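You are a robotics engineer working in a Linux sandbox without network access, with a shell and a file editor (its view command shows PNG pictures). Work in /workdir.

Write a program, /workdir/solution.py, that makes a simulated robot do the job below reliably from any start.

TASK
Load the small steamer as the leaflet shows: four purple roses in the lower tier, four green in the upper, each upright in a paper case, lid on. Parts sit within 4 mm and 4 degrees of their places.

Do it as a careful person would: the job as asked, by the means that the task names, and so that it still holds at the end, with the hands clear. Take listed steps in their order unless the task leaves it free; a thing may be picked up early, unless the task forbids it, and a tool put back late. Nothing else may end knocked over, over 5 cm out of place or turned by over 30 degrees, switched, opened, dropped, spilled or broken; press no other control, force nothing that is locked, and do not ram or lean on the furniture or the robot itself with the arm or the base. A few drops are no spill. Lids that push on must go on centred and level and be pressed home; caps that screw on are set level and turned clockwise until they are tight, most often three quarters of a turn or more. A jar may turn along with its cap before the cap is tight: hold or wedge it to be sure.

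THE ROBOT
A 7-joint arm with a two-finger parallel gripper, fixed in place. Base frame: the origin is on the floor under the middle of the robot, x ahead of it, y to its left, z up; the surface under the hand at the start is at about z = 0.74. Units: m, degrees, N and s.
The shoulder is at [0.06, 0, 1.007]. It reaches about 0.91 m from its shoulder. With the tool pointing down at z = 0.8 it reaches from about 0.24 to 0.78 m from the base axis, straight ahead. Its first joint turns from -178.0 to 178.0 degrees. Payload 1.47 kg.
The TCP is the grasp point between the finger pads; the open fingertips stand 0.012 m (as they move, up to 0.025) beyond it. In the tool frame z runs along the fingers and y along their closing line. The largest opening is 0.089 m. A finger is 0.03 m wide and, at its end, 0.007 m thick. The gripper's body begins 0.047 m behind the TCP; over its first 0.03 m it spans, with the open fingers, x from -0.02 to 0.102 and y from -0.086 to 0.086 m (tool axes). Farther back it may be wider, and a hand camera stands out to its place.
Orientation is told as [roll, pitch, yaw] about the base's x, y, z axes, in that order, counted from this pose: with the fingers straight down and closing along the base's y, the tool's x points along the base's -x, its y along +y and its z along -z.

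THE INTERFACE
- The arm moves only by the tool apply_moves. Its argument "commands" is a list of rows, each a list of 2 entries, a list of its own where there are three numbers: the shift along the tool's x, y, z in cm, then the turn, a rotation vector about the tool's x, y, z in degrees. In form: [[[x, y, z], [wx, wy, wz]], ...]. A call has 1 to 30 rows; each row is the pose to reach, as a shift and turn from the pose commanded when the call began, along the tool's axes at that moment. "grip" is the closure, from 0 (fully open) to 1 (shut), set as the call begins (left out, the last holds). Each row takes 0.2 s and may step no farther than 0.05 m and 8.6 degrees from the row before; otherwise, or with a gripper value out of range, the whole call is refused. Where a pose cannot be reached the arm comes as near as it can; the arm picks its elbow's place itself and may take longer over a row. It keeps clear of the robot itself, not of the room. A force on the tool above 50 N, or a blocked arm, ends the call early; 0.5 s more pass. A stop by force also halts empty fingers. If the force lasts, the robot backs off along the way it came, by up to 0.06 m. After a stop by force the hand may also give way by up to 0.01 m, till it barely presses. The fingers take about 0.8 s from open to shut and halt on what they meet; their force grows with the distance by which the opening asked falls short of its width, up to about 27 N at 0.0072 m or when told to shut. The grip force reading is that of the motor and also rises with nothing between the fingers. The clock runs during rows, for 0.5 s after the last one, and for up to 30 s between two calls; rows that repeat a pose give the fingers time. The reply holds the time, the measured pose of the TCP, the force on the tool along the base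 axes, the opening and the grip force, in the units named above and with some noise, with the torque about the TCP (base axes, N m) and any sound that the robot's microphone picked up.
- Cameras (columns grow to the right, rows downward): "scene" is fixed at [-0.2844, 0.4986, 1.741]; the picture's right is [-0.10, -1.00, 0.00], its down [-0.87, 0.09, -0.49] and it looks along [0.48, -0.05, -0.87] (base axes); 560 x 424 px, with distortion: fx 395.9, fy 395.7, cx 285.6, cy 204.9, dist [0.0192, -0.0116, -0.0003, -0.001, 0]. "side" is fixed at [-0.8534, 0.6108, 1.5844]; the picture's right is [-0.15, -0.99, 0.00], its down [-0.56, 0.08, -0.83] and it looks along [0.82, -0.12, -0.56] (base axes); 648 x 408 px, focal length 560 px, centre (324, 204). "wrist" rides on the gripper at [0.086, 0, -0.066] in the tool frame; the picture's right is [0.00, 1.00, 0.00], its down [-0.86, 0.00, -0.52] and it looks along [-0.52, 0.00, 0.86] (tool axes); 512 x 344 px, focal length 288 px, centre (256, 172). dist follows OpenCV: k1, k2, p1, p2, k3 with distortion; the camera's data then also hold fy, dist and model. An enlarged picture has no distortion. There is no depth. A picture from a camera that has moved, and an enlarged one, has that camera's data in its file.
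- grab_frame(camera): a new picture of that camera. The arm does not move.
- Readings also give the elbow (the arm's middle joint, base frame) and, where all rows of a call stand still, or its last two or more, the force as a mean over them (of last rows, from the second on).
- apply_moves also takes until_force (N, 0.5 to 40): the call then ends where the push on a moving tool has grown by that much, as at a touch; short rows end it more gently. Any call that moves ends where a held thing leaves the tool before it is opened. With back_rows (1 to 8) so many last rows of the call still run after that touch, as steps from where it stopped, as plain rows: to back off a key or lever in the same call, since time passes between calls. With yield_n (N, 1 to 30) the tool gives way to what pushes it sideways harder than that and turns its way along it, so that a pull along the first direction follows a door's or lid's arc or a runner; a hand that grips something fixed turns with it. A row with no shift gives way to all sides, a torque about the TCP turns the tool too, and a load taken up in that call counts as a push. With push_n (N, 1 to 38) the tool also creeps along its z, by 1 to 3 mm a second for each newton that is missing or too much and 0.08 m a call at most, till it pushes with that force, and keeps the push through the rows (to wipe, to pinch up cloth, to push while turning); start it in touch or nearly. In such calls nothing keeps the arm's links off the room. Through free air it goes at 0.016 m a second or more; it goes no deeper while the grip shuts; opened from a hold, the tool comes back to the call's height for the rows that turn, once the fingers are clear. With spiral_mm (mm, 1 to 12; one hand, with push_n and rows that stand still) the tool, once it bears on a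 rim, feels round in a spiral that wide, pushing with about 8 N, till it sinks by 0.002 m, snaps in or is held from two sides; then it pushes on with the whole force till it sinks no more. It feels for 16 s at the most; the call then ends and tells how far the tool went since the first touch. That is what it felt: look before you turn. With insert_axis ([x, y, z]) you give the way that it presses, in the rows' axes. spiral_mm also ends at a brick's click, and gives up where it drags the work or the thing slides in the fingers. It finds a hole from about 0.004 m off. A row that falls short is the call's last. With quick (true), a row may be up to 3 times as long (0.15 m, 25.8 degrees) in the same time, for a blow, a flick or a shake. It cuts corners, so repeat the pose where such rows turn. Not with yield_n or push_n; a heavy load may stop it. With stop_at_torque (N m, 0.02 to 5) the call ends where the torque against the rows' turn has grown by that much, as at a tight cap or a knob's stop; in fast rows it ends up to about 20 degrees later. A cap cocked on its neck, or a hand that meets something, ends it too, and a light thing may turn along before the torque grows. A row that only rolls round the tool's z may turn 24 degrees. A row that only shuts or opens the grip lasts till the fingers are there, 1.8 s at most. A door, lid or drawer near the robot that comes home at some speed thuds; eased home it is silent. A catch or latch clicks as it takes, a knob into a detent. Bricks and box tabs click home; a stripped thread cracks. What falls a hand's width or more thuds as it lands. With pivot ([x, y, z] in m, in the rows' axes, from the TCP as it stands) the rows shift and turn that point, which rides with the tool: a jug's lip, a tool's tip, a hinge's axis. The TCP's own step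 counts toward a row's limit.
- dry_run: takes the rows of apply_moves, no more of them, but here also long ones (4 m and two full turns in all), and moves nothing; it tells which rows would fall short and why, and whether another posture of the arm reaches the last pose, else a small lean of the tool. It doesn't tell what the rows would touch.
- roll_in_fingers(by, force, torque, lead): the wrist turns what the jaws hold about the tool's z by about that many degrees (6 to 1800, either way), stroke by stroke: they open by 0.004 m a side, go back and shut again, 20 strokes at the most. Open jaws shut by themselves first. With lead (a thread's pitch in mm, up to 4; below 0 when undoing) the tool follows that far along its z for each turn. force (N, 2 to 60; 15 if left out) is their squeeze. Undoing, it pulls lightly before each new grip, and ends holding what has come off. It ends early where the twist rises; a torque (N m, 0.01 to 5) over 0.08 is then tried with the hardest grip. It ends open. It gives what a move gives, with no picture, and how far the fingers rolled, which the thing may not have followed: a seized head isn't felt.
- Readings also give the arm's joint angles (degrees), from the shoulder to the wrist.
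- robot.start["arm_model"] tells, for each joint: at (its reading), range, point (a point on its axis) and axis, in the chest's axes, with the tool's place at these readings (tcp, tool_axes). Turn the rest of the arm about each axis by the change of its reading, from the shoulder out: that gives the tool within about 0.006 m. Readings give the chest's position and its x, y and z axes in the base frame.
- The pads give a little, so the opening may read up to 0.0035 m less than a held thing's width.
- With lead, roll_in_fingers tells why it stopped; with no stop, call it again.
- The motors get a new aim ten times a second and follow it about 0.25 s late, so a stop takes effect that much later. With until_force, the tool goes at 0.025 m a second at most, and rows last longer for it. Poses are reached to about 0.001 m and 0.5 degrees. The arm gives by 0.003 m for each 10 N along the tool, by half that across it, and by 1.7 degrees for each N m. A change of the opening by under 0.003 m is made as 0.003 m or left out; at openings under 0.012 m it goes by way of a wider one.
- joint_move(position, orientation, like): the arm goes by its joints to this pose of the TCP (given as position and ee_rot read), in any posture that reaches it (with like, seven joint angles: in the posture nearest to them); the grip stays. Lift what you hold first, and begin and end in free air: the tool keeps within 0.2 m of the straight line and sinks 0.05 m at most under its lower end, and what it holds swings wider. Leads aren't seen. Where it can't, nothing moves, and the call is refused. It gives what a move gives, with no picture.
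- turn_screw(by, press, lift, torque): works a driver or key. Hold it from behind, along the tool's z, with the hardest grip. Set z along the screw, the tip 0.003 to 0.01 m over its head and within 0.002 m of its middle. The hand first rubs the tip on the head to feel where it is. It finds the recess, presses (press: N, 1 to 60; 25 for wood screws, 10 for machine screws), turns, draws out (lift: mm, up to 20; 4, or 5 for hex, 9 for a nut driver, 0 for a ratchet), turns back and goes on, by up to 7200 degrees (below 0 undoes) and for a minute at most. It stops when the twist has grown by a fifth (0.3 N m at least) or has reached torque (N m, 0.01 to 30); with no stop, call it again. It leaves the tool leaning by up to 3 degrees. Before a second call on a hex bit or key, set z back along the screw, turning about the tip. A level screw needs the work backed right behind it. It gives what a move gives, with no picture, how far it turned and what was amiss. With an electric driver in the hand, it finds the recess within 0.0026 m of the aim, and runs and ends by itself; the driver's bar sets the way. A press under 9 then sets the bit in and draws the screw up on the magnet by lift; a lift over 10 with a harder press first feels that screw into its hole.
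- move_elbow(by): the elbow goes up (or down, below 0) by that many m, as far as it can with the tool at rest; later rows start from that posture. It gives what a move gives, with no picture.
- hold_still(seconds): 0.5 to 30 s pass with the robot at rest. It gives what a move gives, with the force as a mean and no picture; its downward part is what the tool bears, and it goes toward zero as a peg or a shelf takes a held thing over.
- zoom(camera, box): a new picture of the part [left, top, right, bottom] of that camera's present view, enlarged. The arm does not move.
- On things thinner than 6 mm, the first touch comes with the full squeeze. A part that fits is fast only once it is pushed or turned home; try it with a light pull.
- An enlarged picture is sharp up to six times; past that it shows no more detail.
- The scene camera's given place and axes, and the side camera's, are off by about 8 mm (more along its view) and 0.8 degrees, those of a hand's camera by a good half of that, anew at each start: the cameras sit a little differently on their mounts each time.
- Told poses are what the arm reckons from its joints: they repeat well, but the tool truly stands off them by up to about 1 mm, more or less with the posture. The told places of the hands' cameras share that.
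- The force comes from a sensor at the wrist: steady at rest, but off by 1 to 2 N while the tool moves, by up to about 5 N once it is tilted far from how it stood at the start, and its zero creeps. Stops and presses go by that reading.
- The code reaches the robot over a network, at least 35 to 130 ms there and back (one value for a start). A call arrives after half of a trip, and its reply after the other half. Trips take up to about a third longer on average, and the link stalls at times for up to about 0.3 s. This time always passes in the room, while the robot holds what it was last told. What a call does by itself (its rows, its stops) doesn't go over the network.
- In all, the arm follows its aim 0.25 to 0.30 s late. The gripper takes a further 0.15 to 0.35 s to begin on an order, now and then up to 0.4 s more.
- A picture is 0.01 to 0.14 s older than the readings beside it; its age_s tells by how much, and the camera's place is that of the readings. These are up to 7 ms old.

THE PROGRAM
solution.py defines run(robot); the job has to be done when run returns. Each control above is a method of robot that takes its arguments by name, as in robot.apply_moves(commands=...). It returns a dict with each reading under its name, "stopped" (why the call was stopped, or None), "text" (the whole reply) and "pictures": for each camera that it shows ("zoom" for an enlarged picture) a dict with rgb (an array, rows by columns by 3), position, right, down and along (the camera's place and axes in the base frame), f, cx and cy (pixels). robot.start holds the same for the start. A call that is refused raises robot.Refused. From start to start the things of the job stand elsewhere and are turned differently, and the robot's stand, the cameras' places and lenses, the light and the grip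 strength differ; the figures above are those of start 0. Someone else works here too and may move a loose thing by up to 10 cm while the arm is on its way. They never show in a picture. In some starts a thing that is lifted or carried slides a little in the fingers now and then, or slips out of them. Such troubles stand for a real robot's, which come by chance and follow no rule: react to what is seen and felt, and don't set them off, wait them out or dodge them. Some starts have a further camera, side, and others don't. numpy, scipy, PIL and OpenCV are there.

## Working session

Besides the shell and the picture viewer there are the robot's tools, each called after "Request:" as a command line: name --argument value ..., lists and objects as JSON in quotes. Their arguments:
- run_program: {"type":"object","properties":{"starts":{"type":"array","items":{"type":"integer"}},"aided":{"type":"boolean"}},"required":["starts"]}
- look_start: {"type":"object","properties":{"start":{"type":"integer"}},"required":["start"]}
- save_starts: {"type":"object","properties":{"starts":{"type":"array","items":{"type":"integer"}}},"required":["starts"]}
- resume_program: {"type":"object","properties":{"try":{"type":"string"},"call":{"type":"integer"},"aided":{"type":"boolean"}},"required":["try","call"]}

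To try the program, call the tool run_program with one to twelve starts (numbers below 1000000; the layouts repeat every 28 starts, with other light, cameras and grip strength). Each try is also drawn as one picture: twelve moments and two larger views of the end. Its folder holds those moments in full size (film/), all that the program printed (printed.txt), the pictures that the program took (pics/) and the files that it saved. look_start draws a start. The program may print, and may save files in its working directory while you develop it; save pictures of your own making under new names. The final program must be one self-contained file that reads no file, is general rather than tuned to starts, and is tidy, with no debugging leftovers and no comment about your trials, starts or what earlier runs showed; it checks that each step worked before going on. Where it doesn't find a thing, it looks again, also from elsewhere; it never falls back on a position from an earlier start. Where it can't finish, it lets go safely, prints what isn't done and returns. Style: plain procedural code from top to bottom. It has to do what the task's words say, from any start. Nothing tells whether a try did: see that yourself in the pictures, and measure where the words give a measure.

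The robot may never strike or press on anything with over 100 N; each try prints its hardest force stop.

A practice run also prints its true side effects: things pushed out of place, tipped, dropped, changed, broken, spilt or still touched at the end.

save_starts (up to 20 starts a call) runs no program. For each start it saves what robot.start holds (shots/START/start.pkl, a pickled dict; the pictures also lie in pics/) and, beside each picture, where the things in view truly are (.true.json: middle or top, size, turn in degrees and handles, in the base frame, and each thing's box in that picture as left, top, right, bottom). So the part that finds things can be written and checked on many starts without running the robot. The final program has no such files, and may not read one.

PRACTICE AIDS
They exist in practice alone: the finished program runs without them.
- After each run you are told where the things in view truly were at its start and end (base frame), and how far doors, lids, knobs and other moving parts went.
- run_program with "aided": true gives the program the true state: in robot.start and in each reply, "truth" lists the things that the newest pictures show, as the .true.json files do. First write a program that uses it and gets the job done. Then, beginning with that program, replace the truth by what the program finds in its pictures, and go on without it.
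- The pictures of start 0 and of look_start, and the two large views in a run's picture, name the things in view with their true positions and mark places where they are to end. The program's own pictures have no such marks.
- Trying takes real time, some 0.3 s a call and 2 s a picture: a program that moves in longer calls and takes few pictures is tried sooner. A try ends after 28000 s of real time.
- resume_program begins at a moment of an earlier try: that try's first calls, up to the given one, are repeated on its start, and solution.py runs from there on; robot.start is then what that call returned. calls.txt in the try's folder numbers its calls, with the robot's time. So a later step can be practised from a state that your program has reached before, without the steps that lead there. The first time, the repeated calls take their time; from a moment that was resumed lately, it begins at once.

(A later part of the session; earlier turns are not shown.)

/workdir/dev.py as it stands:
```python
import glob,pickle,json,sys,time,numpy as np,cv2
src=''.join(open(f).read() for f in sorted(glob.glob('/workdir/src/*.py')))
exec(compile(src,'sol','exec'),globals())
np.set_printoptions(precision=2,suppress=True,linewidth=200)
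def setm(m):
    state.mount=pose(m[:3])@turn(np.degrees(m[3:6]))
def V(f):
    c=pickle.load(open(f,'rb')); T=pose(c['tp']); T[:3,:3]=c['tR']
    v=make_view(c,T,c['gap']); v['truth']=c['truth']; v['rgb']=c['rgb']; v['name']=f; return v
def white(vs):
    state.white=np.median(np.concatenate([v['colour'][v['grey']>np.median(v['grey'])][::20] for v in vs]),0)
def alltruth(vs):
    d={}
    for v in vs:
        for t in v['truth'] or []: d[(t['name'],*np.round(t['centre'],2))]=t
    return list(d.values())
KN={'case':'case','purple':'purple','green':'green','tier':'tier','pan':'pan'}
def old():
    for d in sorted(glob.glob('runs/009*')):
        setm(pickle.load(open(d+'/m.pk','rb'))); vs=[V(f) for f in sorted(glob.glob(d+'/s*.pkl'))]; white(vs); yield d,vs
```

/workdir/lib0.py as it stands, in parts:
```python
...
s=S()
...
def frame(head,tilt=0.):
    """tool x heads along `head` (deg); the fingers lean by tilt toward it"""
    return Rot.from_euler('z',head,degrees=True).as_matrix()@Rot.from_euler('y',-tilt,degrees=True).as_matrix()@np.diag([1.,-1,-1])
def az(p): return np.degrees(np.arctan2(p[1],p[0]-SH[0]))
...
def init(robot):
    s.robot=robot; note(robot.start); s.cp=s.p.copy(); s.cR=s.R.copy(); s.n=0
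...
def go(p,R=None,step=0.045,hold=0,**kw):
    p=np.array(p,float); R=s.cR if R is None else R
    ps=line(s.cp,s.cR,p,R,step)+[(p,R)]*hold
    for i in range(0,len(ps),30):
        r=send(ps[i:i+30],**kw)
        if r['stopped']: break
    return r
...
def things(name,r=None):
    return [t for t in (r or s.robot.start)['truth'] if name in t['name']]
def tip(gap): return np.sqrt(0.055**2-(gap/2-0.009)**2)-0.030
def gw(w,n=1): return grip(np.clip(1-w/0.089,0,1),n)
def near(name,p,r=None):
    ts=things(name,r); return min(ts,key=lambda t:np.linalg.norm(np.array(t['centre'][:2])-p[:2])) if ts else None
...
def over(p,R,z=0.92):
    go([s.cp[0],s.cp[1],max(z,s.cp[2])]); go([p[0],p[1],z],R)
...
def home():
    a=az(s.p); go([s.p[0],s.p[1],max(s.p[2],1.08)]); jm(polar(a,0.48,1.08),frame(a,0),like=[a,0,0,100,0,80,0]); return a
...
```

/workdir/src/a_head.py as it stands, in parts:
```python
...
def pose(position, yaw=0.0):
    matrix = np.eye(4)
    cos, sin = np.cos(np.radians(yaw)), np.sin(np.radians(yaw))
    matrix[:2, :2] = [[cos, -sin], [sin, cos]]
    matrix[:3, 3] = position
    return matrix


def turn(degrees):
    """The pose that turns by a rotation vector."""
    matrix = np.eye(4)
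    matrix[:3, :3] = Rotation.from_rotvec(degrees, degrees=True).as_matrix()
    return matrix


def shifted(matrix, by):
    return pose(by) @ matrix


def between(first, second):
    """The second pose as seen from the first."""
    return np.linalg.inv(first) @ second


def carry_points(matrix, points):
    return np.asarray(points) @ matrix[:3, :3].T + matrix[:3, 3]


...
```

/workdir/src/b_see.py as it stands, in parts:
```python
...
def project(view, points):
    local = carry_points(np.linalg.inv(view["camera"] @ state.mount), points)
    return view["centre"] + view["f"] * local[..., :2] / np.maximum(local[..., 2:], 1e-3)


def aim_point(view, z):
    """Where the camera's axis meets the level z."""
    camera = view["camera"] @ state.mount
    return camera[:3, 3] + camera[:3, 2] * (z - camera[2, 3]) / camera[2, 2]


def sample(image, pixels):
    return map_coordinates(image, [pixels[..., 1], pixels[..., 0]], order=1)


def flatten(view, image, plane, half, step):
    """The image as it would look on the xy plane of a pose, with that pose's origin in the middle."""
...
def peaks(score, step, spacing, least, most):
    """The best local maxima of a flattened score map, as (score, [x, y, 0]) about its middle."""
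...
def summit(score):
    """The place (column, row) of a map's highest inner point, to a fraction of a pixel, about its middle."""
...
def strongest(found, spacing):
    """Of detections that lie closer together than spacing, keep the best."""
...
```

```bash
cd /workdir; cat > src/c_sq.py <<'E'

# ---------------------------------------------------------------- pan, tiers and lid

def square_edges(half, z, length):
    """The four sides of a square, each in two halves, as pairs of end points."""
    return [carry_points(pose([0, 0, z], yaw), [[half, 0, 0], [half, way * length, 0]])
            for yaw in (0, 90, 180, 270) for way in (1, -1)]


def handle_edges(top):
    bar = [[[x, -0.024, top], [x, 0.024, top]] for x in (0.1025, 0.114)]
    bar += [[[0.104, y, top], [0.112, y, top]] for y in (-0.0275, 0.0275)]
    return [carry_points(pose([0, 0, 0], yaw), edge) for yaw in (0, 180) for edge in bar]


def edges_of(kind):
    if kind == "lid":
        ribs = [carry_points(pose([0, 0, 0], yaw), [[0.022, 0.022, 0.043], [0.068, 0.068, 0.020]])
                for yaw in (0, 90, 180, 270)]
        return np.array(square_edges(0.087, 0.0135, 0.08) + square_edges(0.0725, 0.0175, 0.068))
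    top = HEIGHT[kind] - 0.001
    return np.array(square_edges(WALL_IN, top, 0.075) + square_edges(WALL_OUT, top, 0.075))


def edge_strength(view, poses, edges, blur):
    """For each pose and edge, the mean step in brightness across that edge in the picture."""
    if blur not in view:
        view[blur] = cv2.GaussianBlur(view["grey"], (0, 0), blur)
    ends = project(view, np.array([carry_points(matrix, edges) for matrix in poses]))
    along = ends[:, :, 1:] - ends[:, :, :1]
    points = ends[:, :, :1] + along * np.linspace(0, 1, 16)[:, None]
    across = along[..., ::-1] * [1, -1] / np.linalg.norm(along, axis=-1, keepdims=True) * max(0.6, blur)
    steps = sample(view[blur], points + across) - sample(view[blur], points - across)
    return abs((np.clip(steps, -0.4, 0.4) * (sample(view["free"], points) > 0.99)).mean(-1))


def fit_edges(views, kind, guess, search, depth=0.0):
    """Shift and turn a pose until the thing's edges lie on those in the pictures."""
    edges = edges_of(kind)
    sight = between(guess, pose(eye(views[0])))[:3, 3]
    ways = [(np.array([1, 0, 0]), 0, search), (np.array([0, 1, 0]), 0, search), (np.zeros(3), 600, search)]
    if depth:
        ways.append((sight / sight[2], 0, depth))
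    for share, blur in ((1, 1.2), (0.7, 0.8), (0.5, 0.5), (0.15, 0.5)):
        for shift, yaw, span in ways:
            poses = [guess @ pose(shift * by, yaw * by) for by in np.linspace(-span, span, 41) * share]
            scores = np.mean([np.sqrt(edge_strength(view, poses, edges, blur)).mean(1) for view in views], 0)
            guess = poses[scores.argmax()]
    return {"kind": kind, "pose": guess, "score": scores.max()}


def square_spots(view, z, half):
    """Poses at which four straight edges form a square on the level z."""
    step, found = 0.002, []
    reach = round(half / step)
    for yaw in range(0, 90, 4):
        plane = pose(aim_point(view, z), yaw)
        grey = cv2.GaussianBlur(flatten(view, view["grey"], plane, 0.4, step), (0, 0), 0.7)
        free = flatten(view, view["free"], plane, 0.4, step)
        score = 0
        for across, box, axis in (((1, 0), (1, 2 * reach - 5), 1), ((0, 1), (2 * reach - 5, 1), 0)):
            slope = np.clip(cv2.Sobel(grey, -1, *across) / 8, -0.06, 0.06) / 0.06 * free
            line = np.sqrt(maximum_filter(abs(cv2.blur(slope, box)), 3, axes=axis))
            score = score + np.roll(line, reach, axis) + np.roll(line, -reach, axis)
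        found += [{"pose": plane @ pose(spot), "score": value} for value, spot in peaks(score / 4, step, 0.05, 0.55, 5)]
    return [spot["pose"] for spot in strongest(found, 0.02)[:6]]


def brightness(view, matrix, xs, ys, z):
    """The median brightness of a patch of a thing, or nan where it is out of sight."""
    pixels = project(view, carry_points(matrix, list(product(np.linspace(*xs, 5), np.linspace(*ys, 9), [z]))))
    seen = sample(view["free"], pixels) > 0.99
    return np.median(sample(view["grey"], pixels[seen])) if seen.mean() > 0.5 else np.nan


def handle_contrast(view, kind, matrix):
    """How much darker than the table the lighter of the visible handles is."""
    bars = [brightness(view, matrix @ pose([0, 0, 0], yaw), (0.104, 0.112), (-0.023, 0.023), HEIGHT[kind] - 0.016)
            for yaw in (0, 180)]
    bars = [bar for bar in bars if not np.isnan(bar)]
    return state.white.mean() - max(bars) if bars else 0.0


def find_holes(view, tier, search):
    """The holes of a tier's floor that show near their places: their indices and pixels."""
    step, size = 0.0005, round(search / 0.0005)
    plane = tier @ pose([0, 0, FLOOR])
    grey = cv2.GaussianBlur(flatten(view, view["grey"], plane, 0.09, step), (0, 0), 4)
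    xx, yy, xy = (cv2.Sobel(grey, -1, *order) * 4 for order in ((2, 0), (0, 2), (1, 1)))
    blobs = np.sqrt(np.maximum(xx * yy - xy ** 2, 0))
    free = cv2.erode(flatten(view, view["free"], plane, 0.09, step), np.ones((13, 13), np.uint8))
    indices, spots = [], []
    for index, hole in enumerate(HOLES):
        column, row = np.round(hole[:2] / step).astype(int) + len(grey) // 2
        offset, strength = summit(blobs[row - size:row + size + 1, column - size:column + size + 1])
        if strength > 0.04 and abs(offset).max() < size - 1 and free[row + round(offset[1]), column + round(offset[0])] > 0.99:
            indices.append(index)
            spots.append(hole + [*(offset * step), 0])
    return np.array(indices, int), project(view, carry_points(tier, np.reshape(spots, (-1, 3))))


def nudged(matrix, change):
    return matrix @ pose(change[:3]) @ turn(np.degrees(change[3:]))


def fit_holes(view, guess, level=True):
    """A tier's pose from its holes, with the number of holes that agree as its score."""
    free = np.array([1, 1, 0, 0, 0, 1]) if level else np.ones(6)
    for search in (0.011, 0.006, 0.003):
        indices, pixels = find_holes(view, guess, search)
        if len(indices) < 6:
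            return {"kind": "tier", "pose": guess, "score": 0}
        scale = view["f"] / np.linalg.norm(eye(view) - guess[:3, 3]) * 0.0003

        def misses(change):
            return (project(view, carry_points(nudged(guess, change * free), HOLES[indices])) - pixels).ravel() / scale

        result = least_squares(misses, np.zeros(6), loss="cauchy", f_scale=search / 0.003, x_scale=0.001)
        guess = nudged(guess, result.x * free)
    return {"kind": "tier", "pose": guess, "score": int((np.hypot(*result.fun.reshape(-1, 2).T) < 2.5).sum())}


def knob_strength(view, lid):
    corners = np.array([[0.015 * np.cos(a), 0.015 * np.sin(a), 0.067] for a in np.linspace(0, 2 * np.pi, 13)])
    edges = np.stack([corners[:-1], corners[1:]], 1)
    poses = [lid @ pose([x, y, 0]) for x, y in product(np.linspace(-0.003, 0.003, 5), repeat=2)]
    return np.sqrt(edge_strength(view, poses, edges, 0.8)).mean(1).max()

E
cat > t2.py <<'E'
from dev import *
for d,vs in old():
    T=alltruth(vs); t0=time.time(); rows=[]
    for v in vs:
        for kind,z,half in (('tier',0.811,0.084),('pan',0.799,0.084),('lid',0.7535,0.087)):
            for sp in square_spots(v,z,half):
                g=shifted(sp,[0,0,TABLE-z]); th=fit_edges([v],kind,g,0.005); P=th['pose']
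                ts=[t for t in T if 'steamer' in t['name']]; t=min(ts,key=lambda t:np.linalg.norm(P[:2,3]-t['centre'][:2])); e=(P[:2,3]-t['centre'][:2])*1000
                lab=t['name'].split()[-1] if np.linalg.norm(e)<25 else '-'
                if kind=='lid': ex=(knob_strength(v,P),)
                else:
                    hc=[handle_contrast(v,kind,P@pose([0,0,0],y)) for y in (0,90)]; ex=(max(hc),min(hc),fit_holes(v,shifted(P,[0,0,HEIGHT[kind]-0.072]) if 0 else P)['score'])
                rows.append((kind,lab,round(float(th['score']),2),np.round(ex,2),e.round(1) if lab!='-' else P[:2,3],v['name'][-8:-4]))
    print(d,time.time()-t0)
    if d[-1] in '02':
      for kind in ('tier','pan','lid'):
        for r in sorted([r for r in rows if r[0]==kind],key=lambda r:-r[2])[:12]: print('  ',*r)
E
python t2.py
```

```text
runs/009_start0 8.13825535774231
   tier tier 0.52 [ 0.43  0.05 44.  ] [-0.6  0.6] sA24
   tier tier 0.51 [ 0.66  0.09 38.  ] [-0.9  2.2] sA72
   tier pan 0.37 [0.62 0.14 0.  ] [4.7 1.3] sA48
   tier tier 0.34 [ 0.89  0.   36.  ] [-1.5  1.9] sA96
   tier - 0.33 [ 0.25 -0.1  25.  ] [0.62 0.22] sA24
   tier pan 0.33 [0.68 0.07 0.  ] [-8.4  2.6] sA72
   tier - 0.32 [ 0.05 -0.08 25.  ] [0.32 0.61] sA72
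   tier - 0.32 [ 0.03 -0.12 31.  ] [0.24 0.69] sA96
   tier - 0.3 [ 0.07 -0.18 26.  ] [0.71 0.23] sA24
   tier - 0.3 [0.37 0.08 0.  ] [0.43 0.51] sA48
   tier tier 0.29 [ 0.2   0.04 37.  ] [ 18.8 -13.5] sA24
   tier - 0.28 [0.04 0.02 0.  ] [0.39 0.55] sA48
   pan pan 0.46 [0.76 0.21 0.  ] [-1.   0.8] sA48
   pan tier 0.38 [ 0.64  0.08 44.  ] [-1.2 -1.9] sA24
   pan tier 0.35 [ 0.82  0.12 38.  ] [-2.8  0.9] sA72
   pan - 0.33 [0.46 0.12 0.  ] [0.42 0.51] sA48
   pan - 0.33 [ 0.36  0.07 25.  ] [0.31 0.62] sA72
   pan - 0.3 [-0.1 -0.4  0. ] [0.33 0.37] sB48
   pan pan 0.29 [0.65 0.18 0.  ] [-12.2  -7.5] sA72
   pan - 0.29 [-0.12 -0.13 31.  ] [0.25 0.69] sA96
   pan - 0.29 [-0.03 -0.4   0.  ] [0.32 0.33] sB48
   pan - 0.28 [ 0.22 -0.1  33.  ] [0.63 0.22] sA24
   pan tier 0.28 [ 0.88  0.   36.  ] [4.5 1. ] sA96
   pan - 0.28 [-0.09 -0.38  0.  ] [0.44 0.18] /sB8
   lid pan 0.38 [0.09] [9.5 2.8] sA48
   lid - 0.35 [0.23] [0.32 0.34] sB48
   lid - 0.33 [0.04] [0.43 0.51] sA48
   lid tier 0.32 [0.19] [-0.6 -4. ] sA72
   lid tier 0.32 [0.3] [0.9 1.4] sA96
   lid tier 0.31 [0.25] [ 7.1 -0.6] sA24
   lid pan 0.29 [0.11] [ -6.9 -12.8] sA48
   lid - 0.28 [0.35] [0.33 0.62] sA72
   lid - 0.28 [0.25] [0.34 0.36] sB48
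   lid - 0.28 [0.16] [0.3  0.32] sB48
   lid - 0.27 [0.22] [0.29 0.35] sB88
   lid tier 0.26 [0.29] [10.7 -9.3] /sA0
runs/009_start1 7.71220326423645
runs/009_start2 7.60589861869812
   tier tier 0.41 [ 0.7   0.01 48.  ] [-0.8  0.7] sA24
   tier tier 0.37 [ 1.14  0.17 42.  ] [-0.8 -0. ] sA48
   tier tier 0.35 [ 0.99  0.02 36.  ] [ 0.4 -3.5] /sA0
   tier tier 0.35 [ 0.62 -0.05 48.  ] [-2.7  2.4] sA72
   tier pan 0.32 [0.69 0.08 0.  ] [ 1.6 -1. ] sA24
   tier - 0.31 [ 0.09 -0.03  3.  ] [0.62 0.43] sA24
   tier - 0.3 [ 0.07  0.02 30.  ] [0.77 0.23] /sA0
   tier - 0.29 [0.22 0.12 0.  ] [0.58 0.48] sA48
   tier - 0.29 [-0.08 -0.34 41.  ] [0.37 0.63] sA72
   tier - 0.28 [ 0.21  0.13 15.  ] [0.45 0.56] sA48
   tier - 0.27 [-0.09 -0.13 41.  ] [0.42 0.59] sA72
   tier - 0.26 [ 0.05 -0.01 27.  ] [0.7 0.3] sA24
   pan pan 0.36 [0.7  0.13 0.  ] [1.3 1. ] sA24
   pan tier 0.35 [ 0.67  0.02 48.  ] [1.4 1.5] sA24
   pan tier 0.34 [ 1.12  0.19 42.  ] [-3.3  2.2] sA48
   pan pan 0.34 [0.89 0.11 0.  ] [-0.3  1.5] sA48
   pan tier 0.32 [ 0.63 -0.06 48.  ] [2.8 1.9] sA72
   pan tier 0.31 [ 1.03  0.02 36.  ] [-0.7  4.4] /sA0
   pan pan 0.3 [0.22 0.12 0.  ] [-14.7  16.1] sA48
   pan - 0.29 [ 0.09  0.02 30.  ] [0.78 0.23] /sA0
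   pan - 0.29 [-0.09 -0.15 35.  ] [0.43 0.58] sA72
   pan - 0.27 [ 0.24  0.16 30.  ] [0.72 0.28] /sA0
   pan - 0.27 [-0.01 -0.03 27.  ] [0.7 0.3] sA24
   pan - 0.27 [ 0.24  0.02 42.  ] [0.77 0.23] sA24
   lid - 0.36 [0.48] [0.41 0.31] /sB8
   lid - 0.34 [0.62] [0.42 0.31] sB48
   lid tier 0.33 [0.28] [-2.6  3.8] sA72
   lid tier 0.32 [0.16] [ 1.8 -2.5] /sA0
   lid tier 0.32 [0.16] [-1.3 -3.9] sA24
   lid pan 0.28 [0.04] [ 0.6 -8.6] sA48
   lid - 0.27 [0.23] [0.44 0.57] sA72
   lid pan 0.26 [0.09] [ 8.1 -1.8] sA24
   lid tier 0.24 [0.22] [18.9 -5. ] sA24
   lid - 0.24 [0.2] [0.01 0.31] sB88
   lid tier 0.23 [0.25] [-9.  10.8] sA48
   lid - 0.23 [0.1] [0.51 0.16] /sB8
runs/009_start4 7.832462310791016
runs/009_start5 8.440149545669556
runs/009_start8 7.715171575546265
```

```bash
cd /workdir; cat runs/012_start23/printed.txt | head -6; cat > exp.py <<'E'
def rd(n=3):
    rs=[s.robot.hold_still(seconds=0.5) for _ in range(n)]
    return [round(r['finger_gap']*1000,1) for r in rs],[r['grip_force'] for r in rs]
def run(robot):
    init(robot); home()
    ros=sorted(things('rose'),key=lambda t:np.linalg.norm(np.array(t['centre'])-SH))
    out=open('log.txt','w')
    t=ros[1]; P=np.array(t['centre'][:2]); a=az(P)
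    over(P,frame(a),0.9); gw(0.054); go([*P,0.757+tip(0.038)])
    for h in range(-24,25,4):
        go(s.cp,frame(a+h)); r=gw(0.040); g=(s.gap,r['grip_force']); x=rd(2); r=robot.grab_frame(camera='wrist'); t=near('rose',s.p,r)
        print('h',h,'rel',round((a+h-t['yaw'])%360),g,x,file=out); gw(0.052)
    for t,w in zip(ros[:5],(0.040,0.0395,0.039,0.0395,0.039)):
      for k in range(2):
        t=near('rose',np.array(t['centre']),robot.grab_frame(camera='scene')) if k else t
        P=np.array(t['centre'][:2]); over(P,frame(az(P)),0.88); gw(0.054); go([*P,0.757+tip(0.038)])
        r=gw(w); print('rose',w,s.gap,r['grip_force'],rd(2),file=out)
        for d in ([0,0,0.015],[0,0,0.02],[0.0,0.02,0],[0,-0.02,0]):
            r=go(s.cp+d); print('    ',s.gap,r['grip_force'],r['stopped'],r['text'].split('chest axes')[-1].split(']]')[-1].strip(),file=out)
            if r['stopped']: break
        t=near('rose',s.p,robot.grab_frame(camera='wrist')); print('   truth',t['centre'],t['tilt'],'tcp',s.p,file=out)
        if t['centre'][2]>0.765: go([*P,0.758+tip(0.038)])
        gw(0.054); go(s.cp+[0,0,0.08])
        if t['tilt']>20: break
    out.close()
E
cat lib0.py exp.py > solution.py
```

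```text
rose 0.0405 (0.041, 1.1) (0.041, 1.0) 0.041 1.0 0.0407 0.3
rose 0.04 (0.0403, 1.4) (0.0403, 0.4) 0.0403 0.6 0.0403 0.8
rose 0.0395 (0.0396, 1.2) (0.0396, 0.7) 0.0396 1.1 0.0396 1.1
rose 0.039 (0.0392, 2.8) (0.0392, 1.5) 0.0392 1.7 0.0392 1.7
rose 0.0385 (0.0389, 1.2) (0.0389, 1.5) 0.0389 1.2 0.0389 1.6
shut 0.0029 25.3
```

Request:
run_program --starts '[13,23,41]' --aided true

```text
start 13: the program ran to its end; ended at 215 s after 233 calls; force stops 0; side effects: none; picture: runs/014_start13/film.png
truly, at the start (base frame, m): small steamer pan middle [0.475, 0.418, 0.77], turned -57.0 degrees; small steamer tier middle [0.265, 0.592, 0.776], turned -50.0 degrees; paper case middle [-0.036, 0.527, 0.748], turned -84.0 degrees; purple dough rose middle [0.515, 0.08, 0.758], turned -18.0 degrees; paper case middle [0.229, 0.393, 0.748], turned 41.0 degrees; purple dough rose middle [0.479, 0.169, 0.758], turned -25.0 degrees; paper case middle [0.183, 0.808, 0.748], turned -2.0 degrees; purple dough rose middle [0.658, -0.15, 0.758], turned 12.0 degrees; paper case middle [0.112, 0.529, 0.748], turned 17.0 degrees; purple dough rose middle [0.581, 0.037, 0.758], turned -16.0 degrees; small steamer tier middle [0.646, 0.215, 0.776], turned -45.0 degrees; paper case middle [0.158, 0.313, 0.748], turned 70.0 degrees; green dough rose middle [0.534, -0.053, 0.758], turned 31.0 degrees; paper case middle [0.135, 0.406, 0.748], turned -41.0 degrees; green dough rose middle [0.759, 0.07, 0.758], turned 92.0 degrees; paper case middle [0.034, 0.47, 0.748], turned -122.0 degrees
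truly, at the end (base frame, m): small steamer pan middle [0.475, 0.418, 0.77], turned -57.0 degrees; small steamer tier middle [0.265, 0.592, 0.776], turned -50.0 degrees; paper case middle [-0.036, 0.527, 0.748], turned -84.0 degrees; purple dough rose middle [0.517, 0.08, 0.758], turned -17.0 degrees; paper case middle [0.229, 0.393, 0.748], turned 41.0 degrees; purple dough rose middle [0.479, 0.169, 0.758], turned -23.0 degrees; paper case middle [0.183, 0.808, 0.748], turned -2.0 degrees; purple dough rose middle [0.658, -0.15, 0.758], turned 10.0 degrees; paper case middle [0.112, 0.529, 0.748], turned 17.0 degrees; purple dough rose middle [0.58, 0.036, 0.758], turned -12.0 degrees; small steamer tier middle [0.646, 0.215, 0.776], turned -45.0 degrees; paper case middle [0.158, 0.313, 0.748], turned 70.0 degrees; green dough rose middle [0.535, -0.053, 0.758], turned 33.0 degrees; paper case middle [0.135, 0.406, 0.748], turned -41.0 degrees; green dough rose middle [0.759, 0.07, 0.758], turned 92.0 degrees; paper case middle [0.034, 0.47, 0.748], turned -122.0 degrees

start 23: the program ran to its end; ended at 238 s after 236 calls; force stops 0; side effects: none; picture: runs/014_start23/film.png
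truly, at the start (base frame, m): small steamer pan middle [0.66, 0.065, 0.77], turned -93.0 degrees; small steamer tier middle [0.631, 0.324, 0.776], turned 92.0 degrees; paper case middle [0.476, 0.236, 0.748], turned -85.0 degrees; purple dough rose middle [0.4, -0.124, 0.758], turned -9.0 degrees; paper case middle [0.35, 0.304, 0.748], turned -106.0 degrees; purple dough rose middle [0.361, -0.222, 0.758], turned -95.0 degrees; paper case middle [0.674, 0.498, 0.748], turned 130.0 degrees; purple dough rose middle [0.601, -0.49, 0.758], turned -11.0 degrees; paper case middle [0.447, 0.362, 0.748], turned -161.0 degrees; purple dough rose middle [0.489, -0.172, 0.758], turned -1.0 degrees; small steamer tier middle [0.633, -0.189, 0.776], turned -87.0 degrees; paper case middle [0.357, 0.216, 0.748], turned -147.0 degrees; green dough rose middle [0.494, -0.308, 0.758], turned -65.0 degrees; paper case middle [0.429, 0.476, 0.748], turned -18.0 degrees; green dough rose middle [0.633, -0.407, 0.758], turned 35.0 degrees; paper case middle [0.329, 0.413, 0.748], turned -147.0 degrees
truly, at the end (base frame, m): small steamer pan middle [0.66, 0.065, 0.77], turned -93.0 degrees; small steamer tier middle [0.631, 0.324, 0.776], turned 92.0 degrees; paper case middle [0.476, 0.236, 0.748], turned -85.0 degrees; purple dough rose middle [0.4, -0.124, 0.758], turned -5.0 degrees; paper case middle [0.35, 0.304, 0.748], turned -106.0 degrees; purple dough rose middle [0.361, -0.222, 0.758], turned -94.0 degrees; paper case middle [0.674, 0.498, 0.748], turned 130.0 degrees; purple dough rose middle [0.601, -0.49, 0.758], turned -11.0 degrees; paper case middle [0.447, 0.362, 0.748], turned -161.0 degrees; purple dough rose middle [0.489, -0.172, 0.758], turned -3.0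 degrees; small steamer tier middle [0.633, -0.189, 0.776], turned -87.0 degrees; paper case middle [0.357, 0.216, 0.748], turned -147.0 degrees; green dough rose middle [0.494, -0.307, 0.758], turned -65.0 degrees; paper case middle [0.429, 0.476, 0.748], turned -18.0 degrees; green dough rose middle [0.635, -0.407, 0.758], turned 39.0 degrees; paper case middle [0.329, 0.413, 0.748], turned -147.0 degrees

start 41: the program ran to its end; ended at 231 s after 233 calls; force stops 0; side effects: none; picture: runs/014_start41/film.png
truly, at the start (base frame, m): small steamer pan middle [0.475, 0.418, 0.77], turned -57.0 degrees; small steamer tier middle [0.265, 0.592, 0.776], turned -50.0 degrees; paper case middle [-0.036, 0.527, 0.748], turned -84.0 degrees; purple dough rose middle [0.515, 0.08, 0.758], turned -18.0 degrees; paper case middle [0.229, 0.393, 0.748], turned 41.0 degrees; purple dough rose middle [0.479, 0.169, 0.758], turned -25.0 degrees; paper case middle [0.183, 0.808, 0.748], turned -2.0 degrees; purple dough rose middle [0.658, -0.15, 0.758], turned 12.0 degrees; paper case middle [0.112, 0.529, 0.748], turned 17.0 degrees; purple dough rose middle [0.581, 0.037, 0.758], turned -16.0 degrees; small steamer tier middle [0.646, 0.215, 0.776], turned -45.0 degrees; paper case middle [0.158, 0.313, 0.748], turned 70.0 degrees; green dough rose middle [0.534, -0.053, 0.758], turned 31.0 degrees; paper case middle [0.135, 0.406, 0.748], turned -41.0 degrees; green dough rose middle [0.759, 0.07, 0.758], turned 92.0 degrees; paper case middle [0.034, 0.47, 0.748], turned -122.0 degrees
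truly, at the end (base frame, m): small steamer pan middle [0.475, 0.418, 0.77], turned -57.0 degrees; small steamer tier middle [0.265, 0.592, 0.776], turned -50.0 degrees; paper case middle [-0.036, 0.527, 0.748], turned -84.0 degrees; purple dough rose middle [0.517, 0.08, 0.758], turned -17.0 degrees; paper case middle [0.229, 0.393, 0.748], turned 41.0 degrees; purple dough rose middle [0.479, 0.169, 0.758], turned -23.0 degrees; paper case middle [0.183, 0.808, 0.748], turned -2.0 degrees; purple dough rose middle [0.662, -0.151, 0.758], turned 9.0 degrees; paper case middle [0.112, 0.529, 0.748], turned 17.0 degrees; purple dough rose middle [0.581, 0.037, 0.758], turned -14.0 degrees; small steamer tier middle [0.646, 0.215, 0.776], turned -45.0 degrees; paper case middle [0.158, 0.313, 0.748], turned 70.0 degrees; green dough rose middle [0.533, -0.054, 0.758], turned 32.0 degrees; paper case middle [0.135, 0.406, 0.748], turned -41.0 degrees; green dough rose middle [0.759, 0.07, 0.758], turned 92.0 degrees; paper case middle [0.034, 0.47, 0.748], turned -122.0 degrees
```

```bash
cd /workdir; cat runs/014_start13/log.txt; echo; head -13 runs/014_start23/log.txt; grep -E "^rose|left|slip|lost" runs/014_start23/log.txt runs/014_start41/log.txt -h
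```

```text
h -24 rel 4 (0.0404, 1.2) ([40.4, 40.4], [1.2, 0.9])
h -20 rel 8 (0.0396, 7.2) ([40.0, 40.0], [0.9, 0.7])
h -16 rel 12 (0.0404, 0.9) ([40.4, 40.4], [0.3, 0.5])
h -12 rel 16 (0.0408, 0.6) ([40.8, 40.8], [0.9, 0.9])
h -8 rel 20 (0.04, 0.9) ([40.0, 40.0], [0.9, 1.1])
h -4 rel 24 (0.0404, 0.8) ([40.0, 40.0], [0.1, 1.1])
h 0 rel 27 (0.0428, 0.9) ([40.0, 40.4], [0.0, 0.4])
h 4 rel 31 (0.0389, 12.7) ([40.4, 40.0], [0.9, 0.7])
h 8 rel 35 (0.0404, 1.2) ([34.0, 40.8], [6.7, 0.7])
h 12 rel 40 (0.04, 0.8) ([40.0, 40.0], [1.3, 1.0])
h 16 rel 44 (0.0404, 0.8) ([40.4, 40.4], [0.4, 0.9])
h 20 rel 48 (0.0408, 1.4) ([40.8, 40.8], [0.7, 0.8])
h 24 rel 51 (0.04, 0.9) ([40.0, 40.0], [0.7, 1.3])
rose 0.04 0.0404 0.5 ([40.4, 40.4], [0.8, 0.4])
     0.0404 1.3 None 
     0.0404 0.8 None 
     0.0404 1.0 None 
     0.0404 0.9 None 
   truth [0.479, 0.169, 0.793] 0 tcp [0.4785 0.1695 0.8159]
rose 0.04 0.0391 9.1 ([40.0, 40.0], [0.0, 0.7])
     0.04 0.7 stopped in row 1: the held thing left the tool; the commanded pose is now the measured one stopped in row 1: the held thing left the tool; the commanded pose is now the measured one
   truth [0.479, 0.169, 0.77] 0 tcp [0.4785 0.1691 0.7931]
rose 0.0395 0.0396 1.3 ([39.6, 39.6], [1.0, 0.8])
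     0.0396 0.9 None 
     0.0396 0.7 None 
     0.0396 0.4 None 
     0.0396 0.7 None 
   truth [0.517, 0.08, 0.793] 0 tcp [0.5152 0.0807 0.8162]
rose 0.0395 0.04 1.1 ([40.0, 40.0], [0.4, 0.6])
     0.0396 0.8 None 
     0.0396 0.1 None 
     0.0396 0.4 None 
     0.0396 1.1 None 
   truth [0.516, 0.08, 0.793] 0 tcp [0.5165 0.0805 0.8159]
rose 0.039 0.0396 1.3 ([39.1, 39.1], [1.1, 1.4])
     0.0391 1.3 None 
     0.0391 0.6 None 
     0.0391 1.4 None 
     0.0391 0.4 None 
   truth [0.535, -0.053, 0.793] 0 tcp [ 0.5337 -0.0523  0.8153]
rose 0.039 0.04 1.3 ([39.1, 40.0], [1.6, 0.2])
     0.0384 6.3 None 
     0.0396 0.1 stopped in row 1: the held thing left the tool; the commanded pose is now the measured one stopped in row 1: the held thing left the tool; the commanded pose is now the measured one
   truth [0.535, -0.053, 0.758] 0 tcp [ 0.5354 -0.0528  0.8117]
rose 0.0395 0.04 1.5 ([40.0, 40.0], [0.8, 0.6])
     0.04 1.2 None 
     0.0396 1.3 None 
     0.0396 0.1 None 
     0.0396 1.2 None 
   truth [0.581, 0.036, 0.793] 0 tcp [0.5807 0.0363 0.8161]
rose 0.0395 0.0488 0.1 ([39.6, 39.6], [0.9, 1.0])
     0.0396 1.2 None 
     0.0396 1.0 None 
     0.0396 1.6 None 
     0.0396 0.4 None 
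   truth [0.58, 0.037, 0.793] 0 tcp [0.5805 0.0367 0.8164]
rose 0.039 0.0396 1.9 ([39.1, 39.1], [1.4, 1.0])
     0.0391 0.7 None 
     0.0391 1.3 None 
     0.0391 1.4 None 
     0.0391 1.5 None 
   truth [0.659, -0.149, 0.793] 0 tcp [ 0.6586 -0.1494  0.8162]
rose 0.039 0.0396 2.0 ([39.6, 39.6], [0.3, 1.6])
     0.0396 1.2 None 
     0.0396 0.8 None 
     0.0396 1.0 None 
     0.0396 0.5 None 
   truth [0.659, -0.151, 0.793] 0 tcp [ 0.6581 -0.1503  0.8164]

h -24 rel 35 (0.0403, 1.1) ([40.3, 40.3], [0.9, 0.7])
h -20 rel 39 (0.0364, 16.3) ([40.0, 40.0], [0.7, 0.7])
h -16 rel 43 (0.04, 0.8) ([40.0, 40.0], [0.9, 0.8])
h -12 rel 47 (0.0428, 1.8) ([40.3, 40.3], [0.8, 1.0])
h -8 rel 51 (0.04, 1.4) ([40.0, 40.0], [0.8, 0.6])
h -4 rel 55 (0.0403, 0.4) ([40.3, 40.3], [1.4, 1.2])
h 0 rel 59 (0.0418, 5.1) ([40.0, 40.0], [0.6, 0.8])
h 4 rel 63 (0.0403, 1.0) ([40.3, 40.3], [0.3, 0.1])
h 8 rel 67 (0.0392, 1.4) ([39.2, 39.2], [1.3, 1.5])
h 12 rel 71 (0.0403, 0.8) ([40.3, 40.3], [0.6, 0.5])
h 16 rel 75 (0.0407, 0.8) ([40.7, 40.7], [0.8, 0.6])
h 20 rel 79 (0.04, 0.7) ([40.0, 40.0], [1.0, 1.2])
h 24 rel 82 (0.0403, 0.4) ([40.3, 40.3], [1.0, 0.8])
rose 0.04 0.04 0.1 ([40.3, 40.3], [0.6, 0.8])
rose 0.04 0.04 0.1 ([40.3, 40.3], [0.8, 0.6])
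rose 0.0395 0.0396 1.3 ([39.6, 39.6], [0.6, 1.5])
rose 0.0395 0.04 1.2 ([40.0, 40.0], [0.6, 0.8])
rose 0.039 0.0392 1.3 ([39.2, 39.2], [1.7, 1.4])
rose 0.039 0.0403 4.5 ([39.2, 39.2], [1.1, 1.1])
rose 0.0395 0.0396 1.9 ([39.6, 39.6], [1.4, 1.1])
rose 0.0395 0.04 1.2 ([40.0, 40.0], [1.5, 1.4])
rose 0.039 0.0392 1.2 ([39.2, 39.2], [1.3, 1.1])
rose 0.039 0.0396 0.9 ([40.7, 40.0], [1.6, 0.9])
     0.0396 0.8 stopped in row 1: the held thing left the tool; the commanded pose is now the measured one stopped in row 1: the held thing left the tool; the commanded pose is now the measured one
rose 0.04 0.04 0.6 ([40.0, 40.3], [0.9, 0.8])
rose 0.04 0.0403 0.9 ([40.3, 40.3], [1.3, 0.4])
rose 0.0395 0.04 1.4 ([39.7, 39.7], [0.6, 1.0])
rose 0.0395 0.0397 0.1 ([40.0, 40.0], [0.6, 0.3])
     0.04 1.2 stopped in row 1: the held thing left the tool; the commanded pose is now the measured one stopped in row 1: the held thing left the tool; the commanded pose is now the measured one
rose 0.039 0.0397 1.6 ([39.7, 39.7], [1.0, 1.2])
rose 0.039 0.0392 2.1 ([38.7, 38.7], [1.3, 1.8])
rose 0.0395 0.0333 8.6 ([39.7, 39.7], [1.1, 1.0])
     0.0397 0.8 stopped in row 1: the held thing left the tool; the commanded pose is now the measured one stopped in row 1: the held thing left the tool; the commanded pose is now the measured one
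rose 0.0395 0.0397 0.5 ([40.0, 39.7], [0.6, 0.6])
rose 0.039 0.0392 2.1 ([39.2, 39.2], [1.5, 1.3])
rose 0.039 0.048 0.1 ([38.7, 38.7], [1.8, 1.6])
```

```bash
cd /workdir; cat > exp.py <<'E'
def run(robot):
    init(robot); home()
    ros=sorted(things('rose'),key=lambda t:np.linalg.norm(np.array(t['centre'])-SH))
    out=open('log.txt','w')
    for t,w in zip(ros[:3],(0.039,0.0385,0.038)):
      P=np.array(t['centre'][:2]); over(P,frame(az(P)),0.88); gw(0.054); print('rose',w,t['centre'],file=out)
      for up in (0.006,0.013,0.017,0.021,0.025):
        log=[]
        for k in range(5):
            R=frame(az(P)+7*k-14)
            go([*P,0.74+up+tip(0.038)],R); z0=s.p[2]
            r=gw(w); g=[s.gap]; f=[r['grip_force']]; st=0
            for d in ([0,0,0.015],[0.0,0.02,0],[0,-0.02,0]):
                r=go(s.cp+d); g.append(s.gap); f.append(r['grip_force']); st+=bool(r['stopped'])
            t=near('rose',s.p,robot.grab_frame(camera='wrist')); slip=(s.p[2]-z0)-(t['centre'][2]-0.758)
            g=np.array(g)*1000
            log.append(f"[{np.median(g):.1f} {np.median(f):.1f}N k{int((abs(g-np.median(g))>1.1).sum())} s{st} dz{slip*1000:.0f}]")
            if t['centre'][2]>0.76: go([s.p[0],s.p[1],s.p[2]-(t['centre'][2]-0.7585)])
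            gw(0.054); P=np.array(t['centre'][:2])
            if t['tilt']>20: print('tipped',file=out); break
        print(up,*log,file=out,flush=True)
        if t['tilt']>20: break
      go(s.cp+[0,0,0.08])
    out.close()
E
cat lib0.py exp.py > solution.py
```

```text
(no output)
```

Request:
run_program --starts '[13,23,41]' --aided true

```text
start 13: the program ran to its end; ended at 490 s after 566 calls; force stops 0; side effects: none; picture: runs/015_start13/film.png
truly, at the start (base frame, m): small steamer pan middle [0.475, 0.418, 0.77], turned -57.0 degrees; small steamer tier middle [0.265, 0.592, 0.776], turned -50.0 degrees; paper case middle [-0.036, 0.527, 0.748], turned -84.0 degrees; purple dough rose middle [0.515, 0.08, 0.758], turned -18.0 degrees; paper case middle [0.229, 0.393, 0.748], turned 41.0 degrees; purple dough rose middle [0.479, 0.169, 0.758], turned -25.0 degrees; paper case middle [0.183, 0.808, 0.748], turned -2.0 degrees; purple dough rose middle [0.658, -0.15, 0.758], turned 12.0 degrees; paper case middle [0.112, 0.529, 0.748], turned 17.0 degrees; purple dough rose middle [0.581, 0.037, 0.758], turned -16.0 degrees; small steamer tier middle [0.646, 0.215, 0.776], turned -45.0 degrees; paper case middle [0.158, 0.313, 0.748], turned 70.0 degrees; green dough rose middle [0.534, -0.053, 0.758], turned 31.0 degrees; paper case middle [0.135, 0.406, 0.748], turned -41.0 degrees; green dough rose middle [0.759, 0.07, 0.758], turned 92.0 degrees; paper case middle [0.034, 0.47, 0.748], turned -122.0 degrees
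truly, at the end (base frame, m): small steamer pan middle [0.475, 0.418, 0.77], turned -57.0 degrees; small steamer tier middle [0.265, 0.592, 0.776], turned -50.0 degrees; paper case middle [-0.036, 0.527, 0.748], turned -84.0 degrees; purple dough rose middle [0.506, 0.077, 0.758], turned 2.0 degrees; paper case middle [0.229, 0.393, 0.748], turned 41.0 degrees; purple dough rose middle [0.472, 0.178, 0.758], turned 16.0 degrees; paper case middle [0.183, 0.808, 0.748], turned -2.0 degrees; purple dough rose middle [0.658, -0.15, 0.758], turned 12.0 degrees; paper case middle [0.112, 0.529, 0.748], turned 17.0 degrees; purple dough rose middle [0.581, 0.037, 0.758], turned -16.0 degrees; small steamer tier middle [0.646, 0.215, 0.776], turned -45.0 degrees; paper case middle [0.158, 0.313, 0.748], turned 70.0 degrees; green dough rose middle [0.481, -0.006, 0.758], turned 56.0 degrees; paper case middle [0.135, 0.406, 0.748], turned -41.0 degrees; green dough rose middle [0.759, 0.07, 0.758], turned 92.0 degrees; paper case middle [0.034, 0.47, 0.748], turned -122.0 degrees

start 23: the program ran to its end; ended at 540 s after 580 calls; force stops 0; side effects: none; picture: runs/015_start23/film.png
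truly, at the start (base frame, m): small steamer pan middle [0.66, 0.065, 0.77], turned -93.0 degrees; small steamer tier middle [0.631, 0.324, 0.776], turned 92.0 degrees; paper case middle [0.476, 0.236, 0.748], turned -85.0 degrees; purple dough rose middle [0.4, -0.124, 0.758], turned -9.0 degrees; paper case middle [0.35, 0.304, 0.748], turned -106.0 degrees; purple dough rose middle [0.361, -0.222, 0.758], turned -95.0 degrees; paper case middle [0.674, 0.498, 0.748], turned 130.0 degrees; purple dough rose middle [0.601, -0.49, 0.758], turned -11.0 degrees; paper case middle [0.447, 0.362, 0.748], turned -161.0 degrees; purple dough rose middle [0.489, -0.172, 0.758], turned -1.0 degrees; small steamer tier middle [0.633, -0.189, 0.776], turned -87.0 degrees; paper case middle [0.357, 0.216, 0.748], turned -147.0 degrees; green dough rose middle [0.494, -0.308, 0.758], turned -65.0 degrees; paper case middle [0.429, 0.476, 0.748], turned -18.0 degrees; green dough rose middle [0.633, -0.407, 0.758], turned 35.0 degrees; paper case middle [0.329, 0.413, 0.748], turned -147.0 degrees
truly, at the end (base frame, m): small steamer pan middle [0.66, 0.065, 0.77], turned -93.0 degrees; small steamer tier middle [0.631, 0.324, 0.776], turned 92.0 degrees; paper case middle [0.476, 0.236, 0.748], turned -85.0 degrees; purple dough rose middle [0.399, -0.1, 0.758], turned -45.0 degrees; paper case middle [0.35, 0.304, 0.748], turned -106.0 degrees; purple dough rose middle [0.361, -0.21, 0.758], turned -141.0 degrees; paper case middle [0.674, 0.498, 0.748], turned 130.0 degrees; purple dough rose middle [0.601, -0.49, 0.758], turned -11.0 degrees; paper case middle [0.447, 0.362, 0.748], turned -161.0 degrees; purple dough rose middle [0.492, -0.151, 0.758], turned -21.0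 degrees; small steamer tier middle [0.633, -0.189, 0.776], turned -87.0 degrees; paper case middle [0.357, 0.216, 0.748], turned -147.0 degrees; green dough rose middle [0.494, -0.308, 0.758], turned -65.0 degrees; paper case middle [0.429, 0.476, 0.748], turned -18.0 degrees; green dough rose middle [0.633, -0.407, 0.758], turned 35.0 degrees; paper case middle [0.329, 0.413, 0.748], turned -147.0 degrees

start 41: the program ran to its end; ended at 526 s after 578 calls; force stops 1, the hardest at 50 N; side effects: none; picture: runs/015_start41/film.png
truly, at the start (base frame, m): small steamer pan middle [0.475, 0.418, 0.77], turned -57.0 degrees; small steamer tier middle [0.265, 0.592, 0.776], turned -50.0 degrees; paper case middle [-0.036, 0.527, 0.748], turned -84.0 degrees; purple dough rose middle [0.515, 0.08, 0.758], turned -18.0 degrees; paper case middle [0.229, 0.393, 0.748], turned 41.0 degrees; purple dough rose middle [0.479, 0.169, 0.758], turned -25.0 degrees; paper case middle [0.183, 0.808, 0.748], turned -2.0 degrees; purple dough rose middle [0.658, -0.15, 0.758], turned 12.0 degrees; paper case middle [0.112, 0.529, 0.748], turned 17.0 degrees; purple dough rose middle [0.581, 0.037, 0.758], turned -16.0 degrees; small steamer tier middle [0.646, 0.215, 0.776], turned -45.0 degrees; paper case middle [0.158, 0.313, 0.748], turned 70.0 degrees; green dough rose middle [0.534, -0.053, 0.758], turned 31.0 degrees; paper case middle [0.135, 0.406, 0.748], turned -41.0 degrees; green dough rose middle [0.759, 0.07, 0.758], turned 92.0 degrees; paper case middle [0.034, 0.47, 0.748], turned -122.0 degrees
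truly, at the end (base frame, m): small steamer pan middle [0.475, 0.418, 0.77], turned -57.0 degrees; small steamer tier middle [0.265, 0.592, 0.776], turned -50.0 degrees; paper case middle [-0.036, 0.527, 0.748], turned -84.0 degrees; purple dough rose middle [0.513, 0.085, 0.758], turned -20.0 degrees; paper case middle [0.229, 0.393, 0.748], turned 41.0 degrees; purple dough rose middle [0.469, 0.188, 0.758], turned -23.0 degrees; paper case middle [0.183, 0.808, 0.748], turned -2.0 degrees; purple dough rose middle [0.658, -0.15, 0.758], turned 12.0 degrees; paper case middle [0.112, 0.529, 0.748], turned 17.0 degrees; purple dough rose middle [0.581, 0.037, 0.758], turned -16.0 degrees; small steamer tier middle [0.646, 0.215, 0.776], turned -45.0 degrees; paper case middle [0.158, 0.313, 0.748], turned 70.0 degrees; green dough rose middle [0.586, -0.091, 0.758], turned 49.0 degrees; paper case middle [0.135, 0.406, 0.748], turned -41.0 degrees; green dough rose middle [0.759, 0.07, 0.758], turned 92.0 degrees; paper case middle [0.034, 0.47, 0.748], turned -122.0 degrees
```

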